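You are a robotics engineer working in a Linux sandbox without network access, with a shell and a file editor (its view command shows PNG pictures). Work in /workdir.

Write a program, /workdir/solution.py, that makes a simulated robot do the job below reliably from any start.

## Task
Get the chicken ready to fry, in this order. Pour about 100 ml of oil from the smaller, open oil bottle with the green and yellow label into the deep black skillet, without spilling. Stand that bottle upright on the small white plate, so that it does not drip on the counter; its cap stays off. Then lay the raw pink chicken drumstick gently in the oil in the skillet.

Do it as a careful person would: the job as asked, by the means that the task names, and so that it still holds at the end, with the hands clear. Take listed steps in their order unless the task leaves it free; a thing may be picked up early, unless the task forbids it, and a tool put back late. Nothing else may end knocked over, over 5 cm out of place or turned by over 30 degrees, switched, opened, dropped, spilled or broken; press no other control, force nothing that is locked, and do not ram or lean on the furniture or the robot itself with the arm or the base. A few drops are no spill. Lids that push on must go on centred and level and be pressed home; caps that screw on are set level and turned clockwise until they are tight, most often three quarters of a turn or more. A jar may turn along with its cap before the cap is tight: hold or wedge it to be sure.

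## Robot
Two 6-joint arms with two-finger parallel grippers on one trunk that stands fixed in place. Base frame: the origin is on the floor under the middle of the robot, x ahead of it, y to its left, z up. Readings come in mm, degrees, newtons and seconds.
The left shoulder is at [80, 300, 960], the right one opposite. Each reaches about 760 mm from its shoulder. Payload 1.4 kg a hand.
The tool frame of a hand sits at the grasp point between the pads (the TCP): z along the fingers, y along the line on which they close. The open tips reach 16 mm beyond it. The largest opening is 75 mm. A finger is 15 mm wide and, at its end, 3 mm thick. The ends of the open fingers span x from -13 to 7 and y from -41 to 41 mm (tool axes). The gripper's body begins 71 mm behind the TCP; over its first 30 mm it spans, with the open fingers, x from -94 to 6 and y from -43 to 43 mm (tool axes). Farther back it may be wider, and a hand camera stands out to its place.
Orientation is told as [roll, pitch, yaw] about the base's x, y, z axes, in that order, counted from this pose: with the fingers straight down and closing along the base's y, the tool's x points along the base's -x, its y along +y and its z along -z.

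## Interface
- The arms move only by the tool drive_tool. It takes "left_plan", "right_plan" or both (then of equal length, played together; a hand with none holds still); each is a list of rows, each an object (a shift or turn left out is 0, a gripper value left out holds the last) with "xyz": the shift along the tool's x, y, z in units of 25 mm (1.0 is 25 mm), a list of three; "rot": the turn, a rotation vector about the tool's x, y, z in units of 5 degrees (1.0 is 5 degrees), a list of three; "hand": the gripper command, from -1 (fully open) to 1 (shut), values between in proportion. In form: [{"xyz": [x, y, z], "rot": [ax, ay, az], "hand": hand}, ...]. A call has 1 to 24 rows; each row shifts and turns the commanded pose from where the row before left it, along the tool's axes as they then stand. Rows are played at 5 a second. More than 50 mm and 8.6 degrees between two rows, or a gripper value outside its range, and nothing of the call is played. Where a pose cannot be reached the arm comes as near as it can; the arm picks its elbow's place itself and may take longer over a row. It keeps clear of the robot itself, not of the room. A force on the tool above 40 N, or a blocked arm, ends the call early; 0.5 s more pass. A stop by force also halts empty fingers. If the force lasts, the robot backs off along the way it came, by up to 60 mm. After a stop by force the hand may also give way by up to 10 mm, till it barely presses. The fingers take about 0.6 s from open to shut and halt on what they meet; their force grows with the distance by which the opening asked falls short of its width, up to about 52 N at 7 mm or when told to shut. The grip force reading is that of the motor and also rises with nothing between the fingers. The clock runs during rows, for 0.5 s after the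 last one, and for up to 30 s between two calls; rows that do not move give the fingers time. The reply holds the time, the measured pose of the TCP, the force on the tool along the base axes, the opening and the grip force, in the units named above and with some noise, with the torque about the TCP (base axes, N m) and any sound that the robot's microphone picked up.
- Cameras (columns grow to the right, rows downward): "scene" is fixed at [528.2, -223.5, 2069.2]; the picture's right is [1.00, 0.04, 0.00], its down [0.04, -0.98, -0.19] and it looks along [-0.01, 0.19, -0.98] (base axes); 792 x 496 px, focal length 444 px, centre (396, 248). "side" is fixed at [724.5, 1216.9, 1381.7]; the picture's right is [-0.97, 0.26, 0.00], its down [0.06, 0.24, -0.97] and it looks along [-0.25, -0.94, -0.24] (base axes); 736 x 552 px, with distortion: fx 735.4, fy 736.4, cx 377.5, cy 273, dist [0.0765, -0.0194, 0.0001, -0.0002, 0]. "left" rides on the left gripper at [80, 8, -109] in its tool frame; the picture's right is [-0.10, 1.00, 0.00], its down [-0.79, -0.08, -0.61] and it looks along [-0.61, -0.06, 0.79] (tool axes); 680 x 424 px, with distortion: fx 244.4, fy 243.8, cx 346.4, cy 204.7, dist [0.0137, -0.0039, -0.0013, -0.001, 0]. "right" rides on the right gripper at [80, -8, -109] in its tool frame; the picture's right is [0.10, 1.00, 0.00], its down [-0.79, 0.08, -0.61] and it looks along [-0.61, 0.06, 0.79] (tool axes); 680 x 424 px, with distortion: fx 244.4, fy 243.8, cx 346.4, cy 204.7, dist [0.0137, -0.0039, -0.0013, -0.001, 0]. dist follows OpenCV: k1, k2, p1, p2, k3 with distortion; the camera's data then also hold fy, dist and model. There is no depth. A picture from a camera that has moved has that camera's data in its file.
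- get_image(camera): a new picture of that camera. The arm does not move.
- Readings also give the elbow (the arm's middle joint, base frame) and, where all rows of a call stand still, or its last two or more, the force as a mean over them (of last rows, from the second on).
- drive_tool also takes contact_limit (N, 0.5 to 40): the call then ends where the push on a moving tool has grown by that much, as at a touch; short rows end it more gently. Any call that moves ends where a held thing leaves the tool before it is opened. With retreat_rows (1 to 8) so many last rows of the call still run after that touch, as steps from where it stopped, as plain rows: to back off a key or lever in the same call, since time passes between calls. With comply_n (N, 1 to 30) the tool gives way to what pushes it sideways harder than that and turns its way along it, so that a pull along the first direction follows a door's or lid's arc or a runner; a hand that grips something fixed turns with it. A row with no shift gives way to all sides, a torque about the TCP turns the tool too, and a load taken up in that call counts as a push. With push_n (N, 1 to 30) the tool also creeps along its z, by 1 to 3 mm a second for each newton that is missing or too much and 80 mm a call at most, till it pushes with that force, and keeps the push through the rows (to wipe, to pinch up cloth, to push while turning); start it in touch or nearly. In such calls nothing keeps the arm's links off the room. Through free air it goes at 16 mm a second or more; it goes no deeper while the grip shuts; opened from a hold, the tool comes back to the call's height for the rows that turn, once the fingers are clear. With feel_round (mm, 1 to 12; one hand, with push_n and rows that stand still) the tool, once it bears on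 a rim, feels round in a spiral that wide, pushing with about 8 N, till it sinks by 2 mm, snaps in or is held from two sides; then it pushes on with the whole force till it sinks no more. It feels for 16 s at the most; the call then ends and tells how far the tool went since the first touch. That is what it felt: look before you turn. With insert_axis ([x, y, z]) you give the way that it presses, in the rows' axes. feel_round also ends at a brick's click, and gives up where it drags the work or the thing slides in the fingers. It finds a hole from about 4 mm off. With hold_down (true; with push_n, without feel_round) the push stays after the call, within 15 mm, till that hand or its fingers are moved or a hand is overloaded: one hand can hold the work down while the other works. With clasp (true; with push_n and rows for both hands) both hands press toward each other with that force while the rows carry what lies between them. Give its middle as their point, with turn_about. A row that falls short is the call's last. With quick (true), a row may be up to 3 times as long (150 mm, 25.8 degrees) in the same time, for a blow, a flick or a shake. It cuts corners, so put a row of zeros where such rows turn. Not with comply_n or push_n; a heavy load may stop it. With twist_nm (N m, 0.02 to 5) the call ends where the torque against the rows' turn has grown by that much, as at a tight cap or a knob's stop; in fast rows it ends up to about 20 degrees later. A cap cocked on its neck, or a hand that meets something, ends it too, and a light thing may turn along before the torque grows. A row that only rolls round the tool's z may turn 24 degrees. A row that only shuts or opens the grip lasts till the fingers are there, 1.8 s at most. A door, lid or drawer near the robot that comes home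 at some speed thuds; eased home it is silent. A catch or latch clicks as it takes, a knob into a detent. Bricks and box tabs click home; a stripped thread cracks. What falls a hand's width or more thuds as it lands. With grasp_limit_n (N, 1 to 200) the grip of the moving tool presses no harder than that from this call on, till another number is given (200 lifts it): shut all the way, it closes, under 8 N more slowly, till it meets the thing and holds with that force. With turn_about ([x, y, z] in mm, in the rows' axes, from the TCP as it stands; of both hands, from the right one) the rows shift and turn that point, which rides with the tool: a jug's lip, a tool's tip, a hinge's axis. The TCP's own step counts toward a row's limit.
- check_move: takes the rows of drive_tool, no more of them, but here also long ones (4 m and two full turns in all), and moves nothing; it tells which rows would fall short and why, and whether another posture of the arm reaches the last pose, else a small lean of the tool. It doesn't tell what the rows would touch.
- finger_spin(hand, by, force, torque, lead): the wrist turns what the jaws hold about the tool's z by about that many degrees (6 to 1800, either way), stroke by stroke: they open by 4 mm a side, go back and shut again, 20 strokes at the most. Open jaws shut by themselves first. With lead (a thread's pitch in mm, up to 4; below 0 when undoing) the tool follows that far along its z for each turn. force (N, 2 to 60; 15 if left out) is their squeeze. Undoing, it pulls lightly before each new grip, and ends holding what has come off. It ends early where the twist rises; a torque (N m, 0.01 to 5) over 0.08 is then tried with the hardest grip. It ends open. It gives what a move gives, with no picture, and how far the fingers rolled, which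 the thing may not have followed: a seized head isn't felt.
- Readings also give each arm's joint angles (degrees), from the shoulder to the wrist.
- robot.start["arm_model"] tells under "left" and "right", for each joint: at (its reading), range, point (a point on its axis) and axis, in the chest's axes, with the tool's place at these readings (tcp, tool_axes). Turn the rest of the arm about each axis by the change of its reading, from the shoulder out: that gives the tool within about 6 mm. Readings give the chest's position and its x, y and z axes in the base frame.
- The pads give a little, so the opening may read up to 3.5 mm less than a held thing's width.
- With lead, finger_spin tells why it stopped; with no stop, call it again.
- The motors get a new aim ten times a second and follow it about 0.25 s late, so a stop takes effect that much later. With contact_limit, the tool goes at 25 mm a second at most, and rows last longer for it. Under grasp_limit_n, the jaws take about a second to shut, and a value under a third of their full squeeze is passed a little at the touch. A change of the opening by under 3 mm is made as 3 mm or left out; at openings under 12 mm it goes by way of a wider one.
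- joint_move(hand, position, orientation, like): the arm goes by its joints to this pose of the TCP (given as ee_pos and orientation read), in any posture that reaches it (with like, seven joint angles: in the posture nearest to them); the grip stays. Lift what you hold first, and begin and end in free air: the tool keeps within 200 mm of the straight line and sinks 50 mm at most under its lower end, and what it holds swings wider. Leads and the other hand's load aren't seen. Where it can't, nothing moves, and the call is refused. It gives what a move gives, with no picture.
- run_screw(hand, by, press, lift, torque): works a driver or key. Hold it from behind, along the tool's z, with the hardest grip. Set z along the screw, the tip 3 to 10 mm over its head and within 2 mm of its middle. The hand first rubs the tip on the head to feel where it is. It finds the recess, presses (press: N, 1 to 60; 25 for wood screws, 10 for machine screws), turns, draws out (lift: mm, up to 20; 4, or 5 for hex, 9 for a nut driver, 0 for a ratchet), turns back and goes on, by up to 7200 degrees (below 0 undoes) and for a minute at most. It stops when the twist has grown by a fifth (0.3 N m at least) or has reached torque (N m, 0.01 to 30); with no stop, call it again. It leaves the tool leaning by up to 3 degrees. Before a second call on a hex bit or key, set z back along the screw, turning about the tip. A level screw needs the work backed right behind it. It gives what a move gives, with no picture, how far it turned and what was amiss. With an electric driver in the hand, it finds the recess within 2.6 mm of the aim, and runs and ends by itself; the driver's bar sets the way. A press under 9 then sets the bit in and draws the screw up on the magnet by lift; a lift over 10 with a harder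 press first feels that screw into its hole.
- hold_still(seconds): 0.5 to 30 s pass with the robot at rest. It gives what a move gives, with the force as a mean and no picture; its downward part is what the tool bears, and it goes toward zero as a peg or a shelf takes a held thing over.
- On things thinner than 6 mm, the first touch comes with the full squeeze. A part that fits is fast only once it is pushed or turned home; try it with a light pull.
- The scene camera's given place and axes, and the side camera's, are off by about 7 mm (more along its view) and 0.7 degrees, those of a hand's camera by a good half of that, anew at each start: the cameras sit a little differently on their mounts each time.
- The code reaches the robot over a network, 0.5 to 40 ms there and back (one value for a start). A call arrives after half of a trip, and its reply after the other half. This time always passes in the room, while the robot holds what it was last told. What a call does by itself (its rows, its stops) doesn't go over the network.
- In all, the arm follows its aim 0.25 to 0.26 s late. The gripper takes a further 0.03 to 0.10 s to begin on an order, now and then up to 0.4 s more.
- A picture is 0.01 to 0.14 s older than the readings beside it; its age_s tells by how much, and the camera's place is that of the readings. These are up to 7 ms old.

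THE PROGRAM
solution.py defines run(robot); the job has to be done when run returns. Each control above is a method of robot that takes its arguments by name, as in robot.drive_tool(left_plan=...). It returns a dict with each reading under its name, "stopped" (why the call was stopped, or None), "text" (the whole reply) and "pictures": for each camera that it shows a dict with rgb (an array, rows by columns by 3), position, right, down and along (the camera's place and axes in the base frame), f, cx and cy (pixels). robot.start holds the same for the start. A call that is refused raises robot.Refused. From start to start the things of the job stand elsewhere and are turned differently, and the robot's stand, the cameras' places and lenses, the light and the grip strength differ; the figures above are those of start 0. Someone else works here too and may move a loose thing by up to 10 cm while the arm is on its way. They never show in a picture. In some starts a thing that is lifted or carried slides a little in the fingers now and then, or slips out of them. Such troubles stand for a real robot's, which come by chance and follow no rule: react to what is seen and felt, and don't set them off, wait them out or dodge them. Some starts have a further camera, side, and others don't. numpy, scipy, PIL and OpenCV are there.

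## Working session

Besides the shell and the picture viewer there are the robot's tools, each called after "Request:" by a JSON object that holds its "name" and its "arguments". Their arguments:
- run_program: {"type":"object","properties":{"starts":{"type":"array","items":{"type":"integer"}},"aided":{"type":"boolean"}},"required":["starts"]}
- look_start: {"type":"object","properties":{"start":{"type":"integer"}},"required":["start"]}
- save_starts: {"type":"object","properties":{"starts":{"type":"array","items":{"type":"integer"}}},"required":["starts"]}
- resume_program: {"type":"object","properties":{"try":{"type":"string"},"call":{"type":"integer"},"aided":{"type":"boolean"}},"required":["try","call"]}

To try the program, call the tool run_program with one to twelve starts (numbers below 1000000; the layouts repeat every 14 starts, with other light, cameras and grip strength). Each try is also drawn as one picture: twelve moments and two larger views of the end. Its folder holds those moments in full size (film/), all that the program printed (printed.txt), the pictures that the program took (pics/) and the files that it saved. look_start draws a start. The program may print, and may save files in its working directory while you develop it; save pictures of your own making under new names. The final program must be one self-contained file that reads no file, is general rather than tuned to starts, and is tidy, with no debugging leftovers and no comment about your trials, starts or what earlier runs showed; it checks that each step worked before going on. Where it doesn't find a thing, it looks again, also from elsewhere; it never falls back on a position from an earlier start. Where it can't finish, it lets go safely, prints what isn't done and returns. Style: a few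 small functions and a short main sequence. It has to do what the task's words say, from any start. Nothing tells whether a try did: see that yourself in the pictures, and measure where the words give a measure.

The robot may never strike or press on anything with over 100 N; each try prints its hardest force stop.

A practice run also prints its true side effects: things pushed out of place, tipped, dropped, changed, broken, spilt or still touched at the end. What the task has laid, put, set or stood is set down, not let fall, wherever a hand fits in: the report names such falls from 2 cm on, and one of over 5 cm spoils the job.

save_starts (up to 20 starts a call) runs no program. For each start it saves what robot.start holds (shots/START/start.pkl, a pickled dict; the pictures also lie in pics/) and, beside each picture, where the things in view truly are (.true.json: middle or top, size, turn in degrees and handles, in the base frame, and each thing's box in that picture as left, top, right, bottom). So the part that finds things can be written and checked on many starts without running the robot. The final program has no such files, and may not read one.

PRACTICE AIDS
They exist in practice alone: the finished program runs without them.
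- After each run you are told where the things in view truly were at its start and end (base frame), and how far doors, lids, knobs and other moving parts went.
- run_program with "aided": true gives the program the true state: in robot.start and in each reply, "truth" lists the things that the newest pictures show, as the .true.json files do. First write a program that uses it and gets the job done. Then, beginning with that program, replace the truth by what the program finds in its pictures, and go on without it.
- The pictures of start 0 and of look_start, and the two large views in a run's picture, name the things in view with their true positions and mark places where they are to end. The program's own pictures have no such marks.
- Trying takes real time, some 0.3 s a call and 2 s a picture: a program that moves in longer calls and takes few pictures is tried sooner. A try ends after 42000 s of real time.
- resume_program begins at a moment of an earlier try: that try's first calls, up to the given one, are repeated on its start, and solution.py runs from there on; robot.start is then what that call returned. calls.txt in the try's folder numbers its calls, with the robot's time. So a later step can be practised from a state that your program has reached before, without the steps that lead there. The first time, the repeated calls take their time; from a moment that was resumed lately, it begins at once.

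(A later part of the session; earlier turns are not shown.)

View /workdir/runs/029_start303/film.png

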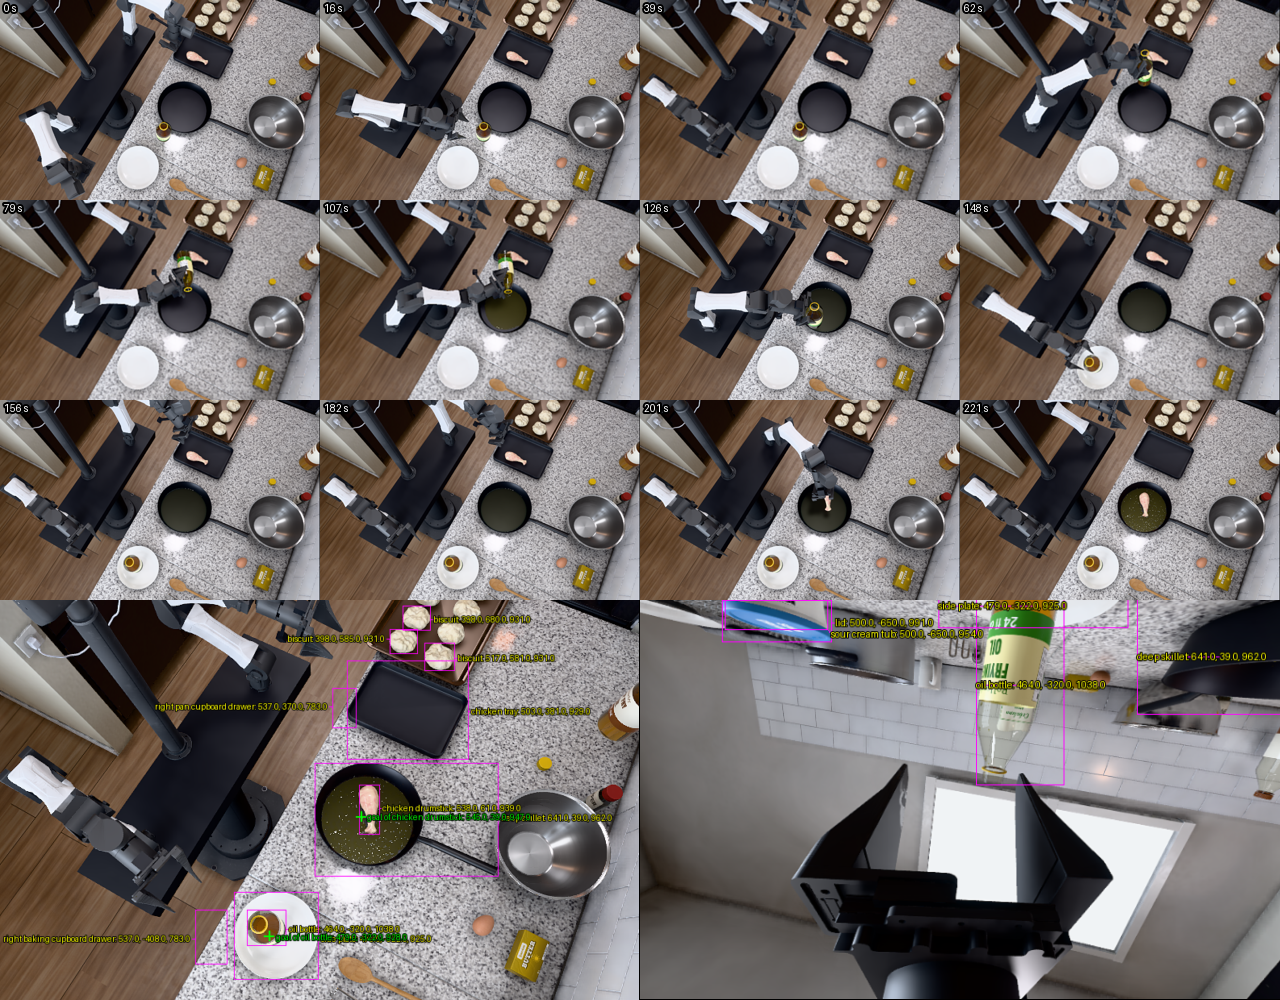

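Request:
{"name": "run_program", "arguments": {"starts": [308,309,310,311,312,313,314,315], "aided": false}}

```text
start 308: the program ran to its end; ended at 188 s after 168 calls; force stops 0; side effects: none; picture: runs/030_start308/film.png
truly, at the start (base frame, mm): oil bottle middle [492.0, -184.0, 1031.0], turned -31.0 degrees; deep skillet middle [691.0, 39.0, 962.0], turned 0.0 degrees; side plate middle [514.0, -379.0, 925.0], turned 104.0 degrees; chicken drumstick middle [532.0, 337.0, 938.0], turned 0.0 degrees; chicken tray middle [550.0, 380.0, 929.0], turned 90.0 degrees; right pan cupboard drawer middle [587.0, 370.0, 783.0], slid to 0.0 (shut 0.0, open 360.0); right baking cupboard drawer middle [587.0, -408.0, 783.0], slid to 0.0 (shut 0.0, open 360.0); biscuit middle [448.0, 585.0, 931.0]; biscuit middle [567.0, 581.0, 931.0]; left baking cupboard drawer middle [587.0, -33.0, 783.0], slid to 0.0 (shut 0.0, open 360.0); biscuit middle [448.0, 680.0, 931.0]; sour cream tub middle [550.0, -650.0, 954.0], turned 0.0 degrees; lid middle [550.0, -650.0, 991.0], turned 0.0 degrees
truly, at the end (base frame, mm): oil bottle middle [507.0, -382.0, 1038.0], turned -81.0 degrees; deep skillet middle [691.0, 39.0, 962.0], turned 0.0 degrees; side plate middle [514.0, -379.0, 925.0], turned 104.0 degrees; chicken drumstick middle [558.0, 37.0, 939.0], turned -31.0 degrees; chicken tray middle [550.0, 379.0, 929.0], turned 90.0 degrees; biscuit middle [448.0, 585.0, 931.0]; lid middle [550.0, -650.0, 991.0], turned 0.0 degrees; biscuit middle [567.0, 581.0, 931.0]; biscuit middle [448.0, 680.0, 931.0]; sour cream tub middle [550.0, -650.0, 954.0], turned 0.0 degrees
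truly, parts that move: right pan cupboard drawer slides from 0 (shut) to 360 (open) mm: 0 at the start, 0 to 0 on the way, 0 at the end; right baking cupboard drawer slides from 0 (shut) to 360 (open) mm: 0 at the start, 0 to 0 on the way, 0 at the end; left baking cupboard drawer slides from 0 (shut) to 360 (open) mm: 0 at the start, 0 to 0 on the way, 0 at the end
Poured about 108 ml.

start 309: the program ran to its end; ended at 170 s after 165 calls; force stops 0; side effects: none; picture: runs/030_start309/film.png
truly, at the start (base frame, mm): oil bottle middle [525.0, -205.0, 1031.0], turned -9.0 degrees; deep skillet middle [641.0, -11.0, 962.0], turned 0.0 degrees; side plate middle [482.0, -403.0, 925.0], turned -167.0 degrees; chicken drumstick middle [482.0, 287.0, 938.0], turned 0.0 degrees; chicken tray middle [500.0, 330.0, 929.0], turned 90.0 degrees; biscuit middle [398.0, 535.0, 931.0]; biscuit middle [517.0, 531.0, 931.0]; right pan cupboard drawer middle [537.0, 320.0, 783.0], slid to 0.0 (shut 0.0, open 360.0); lid middle [500.0, -700.0, 991.0], turned 0.0 degrees; biscuit middle [398.0, 630.0, 931.0]; sour cream tub middle [500.0, -700.0, 954.0], turned 0.0 degrees; right baking cupboard drawer middle [537.0, -458.0, 783.0], slid to 0.0 (shut 0.0, open 360.0); biscuit middle [514.0, 628.0, 931.0]; baking sheet middle [462.0, 678.0, 926.0], turned -1.0 degrees
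truly, at the end (base frame, mm): oil bottle middle [482.0, -409.0, 1038.0], turned -34.0 degrees; deep skillet middle [641.0, -11.0, 962.0], turned 0.0 degrees; side plate middle [482.0, -403.0, 925.0], turned -167.0 degrees; chicken drumstick middle [512.0, 19.0, 939.0], turned -36.0 degrees; chicken tray middle [500.0, 330.0, 929.0], turned 90.0 degrees; biscuit middle [398.0, 535.0, 931.0]; biscuit middle [517.0, 531.0, 931.0]; biscuit middle [398.0, 630.0, 931.0]; biscuit middle [514.0, 628.0, 931.0]; right pan cupboard drawer middle [537.0, 320.0, 783.0], slid to 0.0 (shut 0.0, open 360.0); baking sheet middle [462.0, 678.0, 926.0], turned -1.0 degrees; biscuit middle [396.0, 726.0, 931.0]; lid middle [500.0, -700.0, 991.0], turned 0.0 degrees
truly, parts that move: right pan cupboard drawer slides from 0 (shut) to 360 (open) mm: 0 at the start, 0 to 0 on the way, 0 at the end; right baking cupboard drawer slides from 0 (shut) to 360 (open) mm: 0 at the start, 0 to 0 on the way, 0 at the end; left baking cupboard drawer slides from 0 (shut) to 360 (open) mm: 0 at the start, 0 to 0 on the way, 0 at the end
Poured about 97 ml.

start 310: the program ran to its end; ended at 178 s after 157 calls; force stops 0; side effects: none; picture: runs/030_start310/film.png
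truly, at the start (base frame, mm): oil bottle middle [565.0, -179.0, 1031.0], turned 0.0 degrees; deep skillet middle [570.0, 61.0, 962.0], turned -176.0 degrees; side plate middle [535.0, -362.0, 925.0], turned -153.0 degrees; chicken drumstick middle [532.0, 287.0, 938.0], turned 0.0 degrees; chicken tray middle [550.0, 330.0, 929.0], turned 90.0 degrees; biscuit middle [448.0, 535.0, 931.0]; right pan cupboard drawer middle [587.0, 320.0, 783.0], slid to 0.0 (shut 0.0, open 360.0); right baking cupboard drawer middle [587.0, -458.0, 783.0], slid to 0.0 (shut 0.0, open 360.0); biscuit middle [567.0, 531.0, 931.0]; biscuit middle [448.0, 630.0, 931.0]; left baking cupboard drawer middle [587.0, -83.0, 783.0], slid to 0.0 (shut 0.0, open 360.0); biscuit middle [564.0, 628.0, 931.0]; baking sheet middle [512.0, 678.0, 926.0], turned -1.0 degrees
truly, at the end (base frame, mm): oil bottle middle [530.0, -360.0, 1038.0], turned -22.0 degrees; deep skillet middle [570.0, 61.0, 962.0], turned -176.0 degrees; side plate middle [535.0, -362.0, 925.0], turned -153.0 degrees; chicken drumstick middle [642.0, 96.0, 939.0], turned -40.0 degrees; biscuit middle [448.0, 535.0, 931.0]; chicken tray middle [550.0, 330.0, 929.0], turned 90.0 degrees; biscuit middle [448.0, 630.0, 931.0]; biscuit middle [567.0, 531.0, 931.0]
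truly, parts that move: right pan cupboard drawer slides from 0 (shut) to 360 (open) mm: 0 at the start, 0 to 0 on the way, 0 at the end; right baking cupboard drawer slides from 0 (shut) to 360 (open) mm: 0 at the start, 0 to 0 on the way, 0 at the end; left baking cupboard drawer slides from 0 (shut) to 360 (open) mm: 0 at the start, 0 to 0 on the way, 0 at the end
Poured about 103 ml.

start 311: the program ran to its end; ended at 332 s after 267 calls; force stops 0; side effects: none; picture: runs/030_start311/film.png
truly, at the start (base frame, mm): oil bottle middle [515.0, -179.0, 1031.0], turned 0.0 degrees; deep skillet middle [641.0, -11.0, 962.0], turned 0.0 degrees; side plate middle [519.0, -363.0, 925.0], turned 89.0 degrees; chicken drumstick middle [482.0, 287.0, 938.0], turned 0.0 degrees; chicken tray middle [500.0, 330.0, 929.0], turned 90.0 degrees; biscuit middle [398.0, 535.0, 931.0]; biscuit middle [517.0, 531.0, 931.0]; right pan cupboard drawer middle [537.0, 320.0, 783.0], slid to 0.0 (shut 0.0, open 360.0); lid middle [500.0, -700.0, 991.0], turned 0.0 degrees; biscuit middle [398.0, 630.0, 931.0]; sour cream tub middle [500.0, -700.0, 954.0], turned 0.0 degrees; right baking cupboard drawer middle [537.0, -458.0, 783.0], slid to 0.0 (shut 0.0, open 360.0); biscuit middle [514.0, 628.0, 931.0]; baking sheet middle [462.0, 678.0, 926.0], turned -1.0 degrees
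truly, at the end (base frame, mm): oil bottle middle [509.0, -360.0, 1038.0], turned -22.0 degrees; deep skillet middle [659.0, -21.0, 962.0], turned 0.0 degrees; side plate middle [519.0, -363.0, 925.0], turned 89.0 degrees; chicken drumstick middle [442.0, 263.0, 930.0], turned 0.0 degrees; chicken tray middle [472.0, 343.0, 929.0], turned 95.0 degrees; biscuit middle [398.0, 535.0, 931.0]; biscuit middle [517.0, 531.0, 931.0]; biscuit middle [398.0, 630.0, 931.0]; right pan cupboard drawer middle [537.0, 320.0, 783.0], slid to 0.0 (shut 0.0, open 360.0); baking sheet middle [462.0, 678.0, 926.0], turned -1.0 degrees; lid middle [500.0, -700.0, 991.0], turned 0.0 degrees; right baking cupboard drawer middle [537.0, -458.0, 783.0], slid to 0.0 (shut 0.0, open 360.0)
truly, parts that move: right pan cupboard drawer slides from 0 (shut) to 360 (open) mm: 0 at the start, 0 to 0 on the way, 0 at the end; right baking cupboard drawer slides from 0 (shut) to 360 (open) mm: 0 at the start, 0 to 0 on the way, 0 at the end; left baking cupboard drawer slides from 0 (shut) to 360 (open) mm: 0 at the start, 0 to 0 on the way, 0 at the end
Poured about 103 ml.
lay: stopped in row 11 (left hand): the held thing left the tool; the commanded pose is now the measured one
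lay: the left arm does not follow
lay: the left arm does not follow
lay: the left arm does not follow
lay: the left arm does not follow
lay: the left arm does not follow
lay: the left arm does not follow
Not done: lay the drumstick in the oil (lay failed 7 times).

start 312: the program ran to its end; ended at 186 s after 162 calls; force stops 0; side effects: none; picture: runs/030_start312/film.png
truly, at the start (base frame, mm): oil bottle middle [672.0, -153.0, 1031.0], turned -18.0 degrees; deep skillet middle [691.0, 39.0, 962.0], turned 0.0 degrees; side plate middle [530.0, -381.0, 925.0], turned 142.0 degrees; chicken drumstick middle [532.0, 337.0, 938.0], turned 0.0 degrees; chicken tray middle [550.0, 380.0, 929.0], turned 90.0 degrees; right pan cupboard drawer middle [587.0, 370.0, 783.0], slid to 0.0 (shut 0.0, open 360.0); right baking cupboard drawer middle [587.0, -408.0, 783.0], slid to 0.0 (shut 0.0, open 360.0); biscuit middle [448.0, 585.0, 931.0]; biscuit middle [567.0, 581.0, 931.0]; left baking cupboard drawer middle [587.0, -33.0, 783.0], slid to 0.0 (shut 0.0, open 360.0); biscuit middle [448.0, 680.0, 931.0]; sour cream tub middle [550.0, -650.0, 954.0], turned 0.0 degrees; lid middle [550.0, -650.0, 991.0], turned 0.0 degrees
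truly, at the end (base frame, mm): oil bottle middle [523.0, -377.0, 1038.0], turned -41.0 degrees; deep skillet middle [691.0, 39.0, 962.0], turned 0.0 degrees; side plate middle [530.0, -381.0, 925.0], turned 141.0 degrees; chicken drumstick middle [568.0, 47.0, 939.0], turned -29.0 degrees; chicken tray middle [550.0, 380.0, 929.0], turned 90.0 degrees; biscuit middle [448.0, 585.0, 931.0]; lid middle [550.0, -650.0, 991.0], turned 0.0 degrees; biscuit middle [567.0, 581.0, 931.0]; biscuit middle [448.0, 680.0, 931.0]; sour cream tub middle [550.0, -650.0, 954.0], turned 0.0 degrees
truly, parts that move: right pan cupboard drawer slides from 0 (shut) to 360 (open) mm: 0 at the start, 0 to 0 on the way, 0 at the end; right baking cupboard drawer slides from 0 (shut) to 360 (open) mm: 0 at the start, 0 to 0 on the way, 0 at the end; left baking cupboard drawer slides from 0 (shut) to 360 (open) mm: 0 at the start, 0 to 0 on the way, 0 at the end
Poured about 98 ml.

start 313: the program ran to its end; ended at 172 s after 148 calls; force stops 0; side effects: none; picture: runs/030_start313/film.png
truly, at the start (base frame, mm): oil bottle middle [565.0, -79.0, 1031.0], turned 0.0 degrees; deep skillet middle [691.0, 89.0, 962.0], turned 0.0 degrees; side plate middle [536.0, -260.0, 925.0], turned 112.0 degrees; chicken drumstick middle [532.0, 387.0, 938.0], turned 0.0 degrees; chicken tray middle [550.0, 430.0, 929.0], turned 90.0 degrees; right baking cupboard drawer middle [587.0, -358.0, 783.0], slid to 0.0 (shut 0.0, open 360.0); right pan cupboard drawer middle [587.0, 420.0, 783.0], slid to 0.0 (shut 0.0, open 360.0); biscuit middle [448.0, 635.0, 931.0]; sour cream tub middle [550.0, -600.0, 954.0], turned 0.0 degrees; lid middle [550.0, -600.0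, 991.0], turned 0.0 degrees; left baking cupboard drawer middle [587.0, 17.0, 783.0], slid to 0.0 (shut 0.0, open 360.0); biscuit middle [567.0, 631.0, 931.0]
truly, at the end (base frame, mm): oil bottle middle [522.0, -253.0, 1038.0], turned -17.0 degrees; deep skillet middle [691.0, 89.0, 962.0], turned 0.0 degrees; side plate middle [536.0, -260.0, 925.0], turned 112.0 degrees; chicken drumstick middle [564.0, 83.0, 939.0], turned -23.0 degrees; chicken tray middle [550.0, 429.0, 929.0], turned 90.0 degrees; lid middle [550.0, -600.0, 991.0], turned 0.0 degrees; sour cream tub middle [550.0, -600.0, 954.0], turned 0.0 degrees; biscuit middle [448.0, 635.0, 931.0]; right baking cupboard drawer middle [587.0, -358.0, 783.0], slid to 0.0 (shut 0.0, open 360.0)
truly, parts that move: right baking cupboard drawer slides from 0 (shut) to 360 (open) mm: 0 at the start, 0 to 0 on the way, 0 at the end; right pan cupboard drawer slides from 0 (shut) to 360 (open) mm: 0 at the start, 0 to 0 on the way, 0 at the end; left baking cupboard drawer slides from 0 (shut) to 360 (open) mm: 0 at the start, 0 to 0 on the way, 0 at the end
Poured about 99 ml.

start 314: the program ran to its end; ended at 178 s after 158 calls; force stops 0; side effects: none; picture: runs/030_start314/film.png
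truly, at the start (base frame, mm): oil bottle middle [565.0, -129.0, 1031.0], turned 0.0 degrees; deep skillet middle [691.0, 39.0, 962.0], turned 0.0 degrees; side plate middle [571.0, -303.0, 925.0], turned -89.0 degrees; chicken drumstick middle [534.0, 338.0, 938.0], turned 0.0 degrees; chicken tray middle [552.0, 382.0, 929.0], turned 90.0 degrees; right pan cupboard drawer middle [587.0, 370.0, 783.0], slid to 0.0 (shut 0.0, open 360.0); biscuit middle [448.0, 585.0, 931.0]; right baking cupboard drawer middle [587.0, -408.0, 783.0], slid to 0.0 (shut 0.0, open 360.0); biscuit middle [567.0, 581.0, 931.0]; left baking cupboard drawer middle [587.0, -33.0, 783.0], slid to 0.0 (shut 0.0, open 360.0); biscuit middle [448.0, 680.0, 931.0]; sour cream tub middle [550.0, -650.0, 954.0], turned 0.0 degrees; lid middle [550.0, -650.0, 991.0], turned 0.0 degrees
truly, at the end (base frame, mm): oil bottle middle [566.0, -305.0, 1038.0], turned -16.0 degrees; deep skillet middle [691.0, 39.0, 962.0], turned 0.0 degrees; side plate middle [571.0, -303.0, 925.0], turned -89.0 degrees; chicken drumstick middle [571.0, 40.0, 939.0], turned -29.0 degrees; chicken tray middle [553.0, 380.0, 929.0], turned 90.0 degrees; biscuit middle [448.0, 585.0, 931.0]; biscuit middle [567.0, 581.0, 931.0]; biscuit middle [448.0, 680.0, 931.0]; lid middle [550.0, -650.0, 991.0], turned 0.0 degrees; sour cream tub middle [550.0, -650.0, 954.0], turned 0.0 degrees; right pan cupboard drawer middle [587.0, 370.0, 783.0], slid to 0.0 (shut 0.0, open 360.0)
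truly, parts that move: right pan cupboard drawer slides from 0 (shut) to 360 (open) mm: 0 at the start, 0 to 0 on the way, 0 at the end; right baking cupboard drawer slides from 0 (shut) to 360 (open) mm: 0 at the start, 0 to 0 on the way, 0 at the end; left baking cupboard drawer slides from 0 (shut) to 360 (open) mm: 0 at the start, 0 to 0 on the way, 0 at the end
Poured about 97 ml.
solution.py:43: RuntimeWarning: invalid value encountered in divide
  return v / np.linalg.norm(v, axis=-1, keepdims=True)

start 315: the program ran to its end; ended at 173 s after 163 calls; force stops 0; side effects: none; picture: runs/030_start315/film.png
truly, at the start (base frame, mm): oil bottle middle [474.0, -198.0, 1031.0], turned 84.0 degrees; deep skillet middle [691.0, 39.0, 962.0], turned 0.0 degrees; side plate middle [530.0, -391.0, 925.0], turned -6.0 degrees; chicken drumstick middle [532.0, 337.0, 938.0], turned 0.0 degrees; chicken tray middle [550.0, 380.0, 929.0], turned 90.0 degrees; right pan cupboard drawer middle [587.0, 370.0, 783.0], slid to 0.0 (shut 0.0, open 360.0); right baking cupboard drawer middle [587.0, -408.0, 783.0], slid to 0.0 (shut 0.0, open 360.0); biscuit middle [448.0, 585.0, 931.0]; biscuit middle [567.0, 581.0, 931.0]; left baking cupboard drawer middle [587.0, -33.0, 783.0], slid to 0.0 (shut 0.0, open 360.0); biscuit middle [448.0, 680.0, 931.0]; sour cream tub middle [550.0, -650.0, 954.0], turned 0.0 degrees; lid middle [550.0, -650.0, 991.0], turned 0.0 degrees
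truly, at the end (base frame, mm): oil bottle middle [525.0, -391.0, 1038.0], turned 61.0 degrees; deep skillet middle [691.0, 39.0, 962.0], turned 0.0 degrees; side plate middle [530.0, -391.0, 925.0], turned -6.0 degrees; chicken drumstick middle [566.0, 42.0, 939.0], turned -29.0 degrees; chicken tray middle [550.0, 380.0, 929.0], turned 90.0 degrees; biscuit middle [448.0, 585.0, 931.0]; biscuit middle [567.0, 581.0, 931.0]; biscuit middle [448.0, 680.0, 931.0]; lid middle [550.0, -650.0, 991.0], turned 0.0 degrees
truly, parts that move: right pan cupboard drawer slides from 0 (shut) to 360 (open) mm: 0 at the start, 0 to 0 on the way, 0 at the end; right baking cupboard drawer slides from 0 (shut) to 360 (open) mm: 0 at the start, 0 to 0 on the way, 0 at the end; left baking cupboard drawer slides from 0 (shut) to 360 (open) mm: 0 at the start, 0 to 0 on the way, 0 at the end
Poured about 101 ml.
```

```bash
cd /workdir; ls runs/030_start311 runs/030_start311/film runs/030_start311/pics | head -120; cat runs/030_start311/printed.txt; sed -n '125,270p' runs/030_start311/calls.txt | cut -c1-220
```

```text
runs/030_start311:
calls.txt
film
film.png
pics
printed.txt
solution.py

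runs/030_start311/film:
00_0s.png
01_23s.png
02_56s.png
03_88s.png
04_105s.png
05_131s.png
06_137s.png
07_164s.png
08_221s.png
09_264s.png
10_292s.png
11_332s.png

runs/030_start311/pics:
000_left.json
000_left.png
000_right.json
000_right.png
000_scene.json
000_scene.png
000_side.json
000_side.png
007_scene.json
007_scene.png
010_scene.json
010_scene.png
012_scene.json
012_scene.png
013_right.json
013_right.png
015_right.json
015_right.png
018_right.json
018_right.png
027_right.json
027_right.png
031_scene.json
031_scene.png
039_right.json
039_right.png
043_right.json
043_right.png
046_right.json
046_right.png
050_right.json
050_right.png
053_right.json
053_right.png
056_right.json
056_right.png
057_scene.json
057_scene.png
059_right.json
059_right.png
061_right.json
061_right.png
063_right.json
063_right.png
065_right.json
065_right.png
067_right.json
067_right.png
070_right.json
070_right.png
072_right.json
072_right.png
074_right.json
074_right.png
076_right.json
076_right.png
078_right.json
078_right.png
080_right.json
080_right.png
083_right.json
083_right.png
085_right.json
085_right.png
087_right.json
087_right.png
089_right.json
089_right.png
091_right.json
091_right.png
093_right.json
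093_right.png
096_right.json
096_right.png
098_right.json
098_right.png
102_right.json
102_right.png
106_right.json
106_right.png
109_right.json
109_right.png
118_right.json
118_right.png
121_scene.json
121_scene.png
123_scene.json
123_scene.png
125_scene.json
125_scene.png
127_scene.json
127_scene.png
129_scene.json
129_scene.png
131_scene.json
131_scene.png
132_right.json
Poured about 103 ml.
lay: stopped in row 11 (left hand): the held thing left the tool; the commanded pose is now the measured one
lay: the left arm does not follow
lay: the left arm does not follow
lay: the left arm does not follow
lay: the left arm does not follow
lay: the left arm does not follow
lay: the left arm does not follow
Not done: lay the drumstick in the oil (lay failed 7 times).
125 121.5 s get_image
126 122.9 s drive_tool
127 123.8 s drive_tool
128 126.2 s drive_tool
129 127.8 s drive_tool
130 128.7 s drive_tool
131 130.7 s drive_tool
132 130.7 s get_image
133 131.4 s get_image
134 131.8 s get_image
135 133.2 s drive_tool
136 135.1 s drive_tool
137 135.2 s get_image
138 136.6 s drive_tool
139 136.7 s get_image
140 136.9 s get_image
141 140.1 s drive_tool
142 140.2 s get_image
143 142.8 s drive_tool
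144 143.7 s drive_tool
145 144.9 s drive_tool
146 148.2 s drive_tool
147 152.5 s drive_tool
148 154.0 s drive_tool
149 155.3 s drive_tool
150 156.3 s drive_tool
151 159.0 s drive_tool
152 159.1 s get_image
153 159.4 s get_image
154 160.8 s drive_tool
155 162.5 s drive_tool
156 162.6 s get_image
157 164.1 s drive_tool
158 164.1 s get_image
159 164.3 s get_image
160 167.1 s drive_tool
161 167.1 s get_image
162 169.5 s drive_tool
163 170.3 s drive_tool
164 171.4 s drive_tool
165 177.8 s drive_tool
166 180.5 s drive_tool
167 181.4 s drive_tool
168 185.2 s drive_tool
169 186.0 s drive_tool
170 186.9 s drive_tool
171 187.7 s drive_tool
172 187.7 s get_image
173 189.3 s drive_tool
174 191.9 s drive_tool
175 193.8 s drive_tool
176 195.4 s drive_tool
177 196.9 s drive_tool
178 198.5 s drive_tool
179 200.0 s drive_tool
180 202.1 s drive_tool
181 203.6 s drive_tool
182 205.2 s drive_tool
183 206.2 s drive_tool
184 207.1 s drive_tool
185 207.8 s drive_tool
186 208.6 s drive_tool
187 208.7 s get_image
188 210.2 s drive_tool
189 212.6 s drive_tool
190 214.4 s drive_tool
191 215.9 s drive_tool
192 217.4 s drive_tool
193 219.0 s drive_tool
194 220.6 s drive_tool
195 222.1 s drive_tool
196 223.7 s drive_tool
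197 225.4 s drive_tool
198 226.4 s drive_tool
199 227.1 s drive_tool
200 227.9 s drive_tool
201 228.6 s drive_tool
202 228.7 s get_image
203 230.3 s drive_tool
204 232.8 s drive_tool
205 234.6 s drive_tool
206 236.1 s drive_tool
207 237.7 s drive_tool
208 239.2 s drive_tool
209 240.8 s drive_tool
210 242.8 s drive_tool
211 244.4 s drive_tool
212 246.1 s drive_tool
213 247.1 s drive_tool
214 247.8 s drive_tool
215 248.6 s drive_tool
216 249.3 s drive_tool
217 249.4 s get_image
218 251.0 s drive_tool
219 253.5 s drive_tool
220 255.3 s drive_tool
221 256.8 s drive_tool
222 258.4 s drive_tool
223 259.9 s drive_tool
224 261.5 s drive_tool
225 263.6 s drive_tool
226 265.4 s drive_tool
227 266.9 s drive_tool
228 267.9 s drive_tool
229 268.7 s drive_tool
230 269.4 s drive_tool
231 270.2 s drive_tool
232 270.2 s get_image
233 271.8 s drive_tool
234 274.4 s drive_tool
235 276.4 s drive_tool
236 278.5 s drive_tool
237 280.0 s drive_tool
238 281.6 s drive_tool
239 283.6 s drive_tool
240 285.7 s drive_tool
241 287.2 s drive_tool
242 288.6 s drive_tool
243 289.6 s drive_tool
244 290.5 s drive_tool
245 291.3 s drive_tool
246 292.0 s drive_tool
247 292.1 s get_image
248 293.7 s drive_tool
249 296.2 s drive_tool
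250 297.8 s drive_tool
251 299.3 s drive_tool
252 301.6 s drive_tool
253 307.0 s drive_tool
254 307.9 s drive_tool
255 309.5 s drive_tool
256 311.6 s drive_tool
257 315.0 s drive_tool
258 317.5 s drive_tool
259 318.3 s drive_tool
260 320.2 s drive_tool
261 321.4 s drive_tool
262 322.5 s drive_tool
263 323.7 s drive_tool
264 325.2 s drive_tool
265 328.0 s drive_tool
266 328.9 s drive_tool
267 331.7 s drive_tool
```

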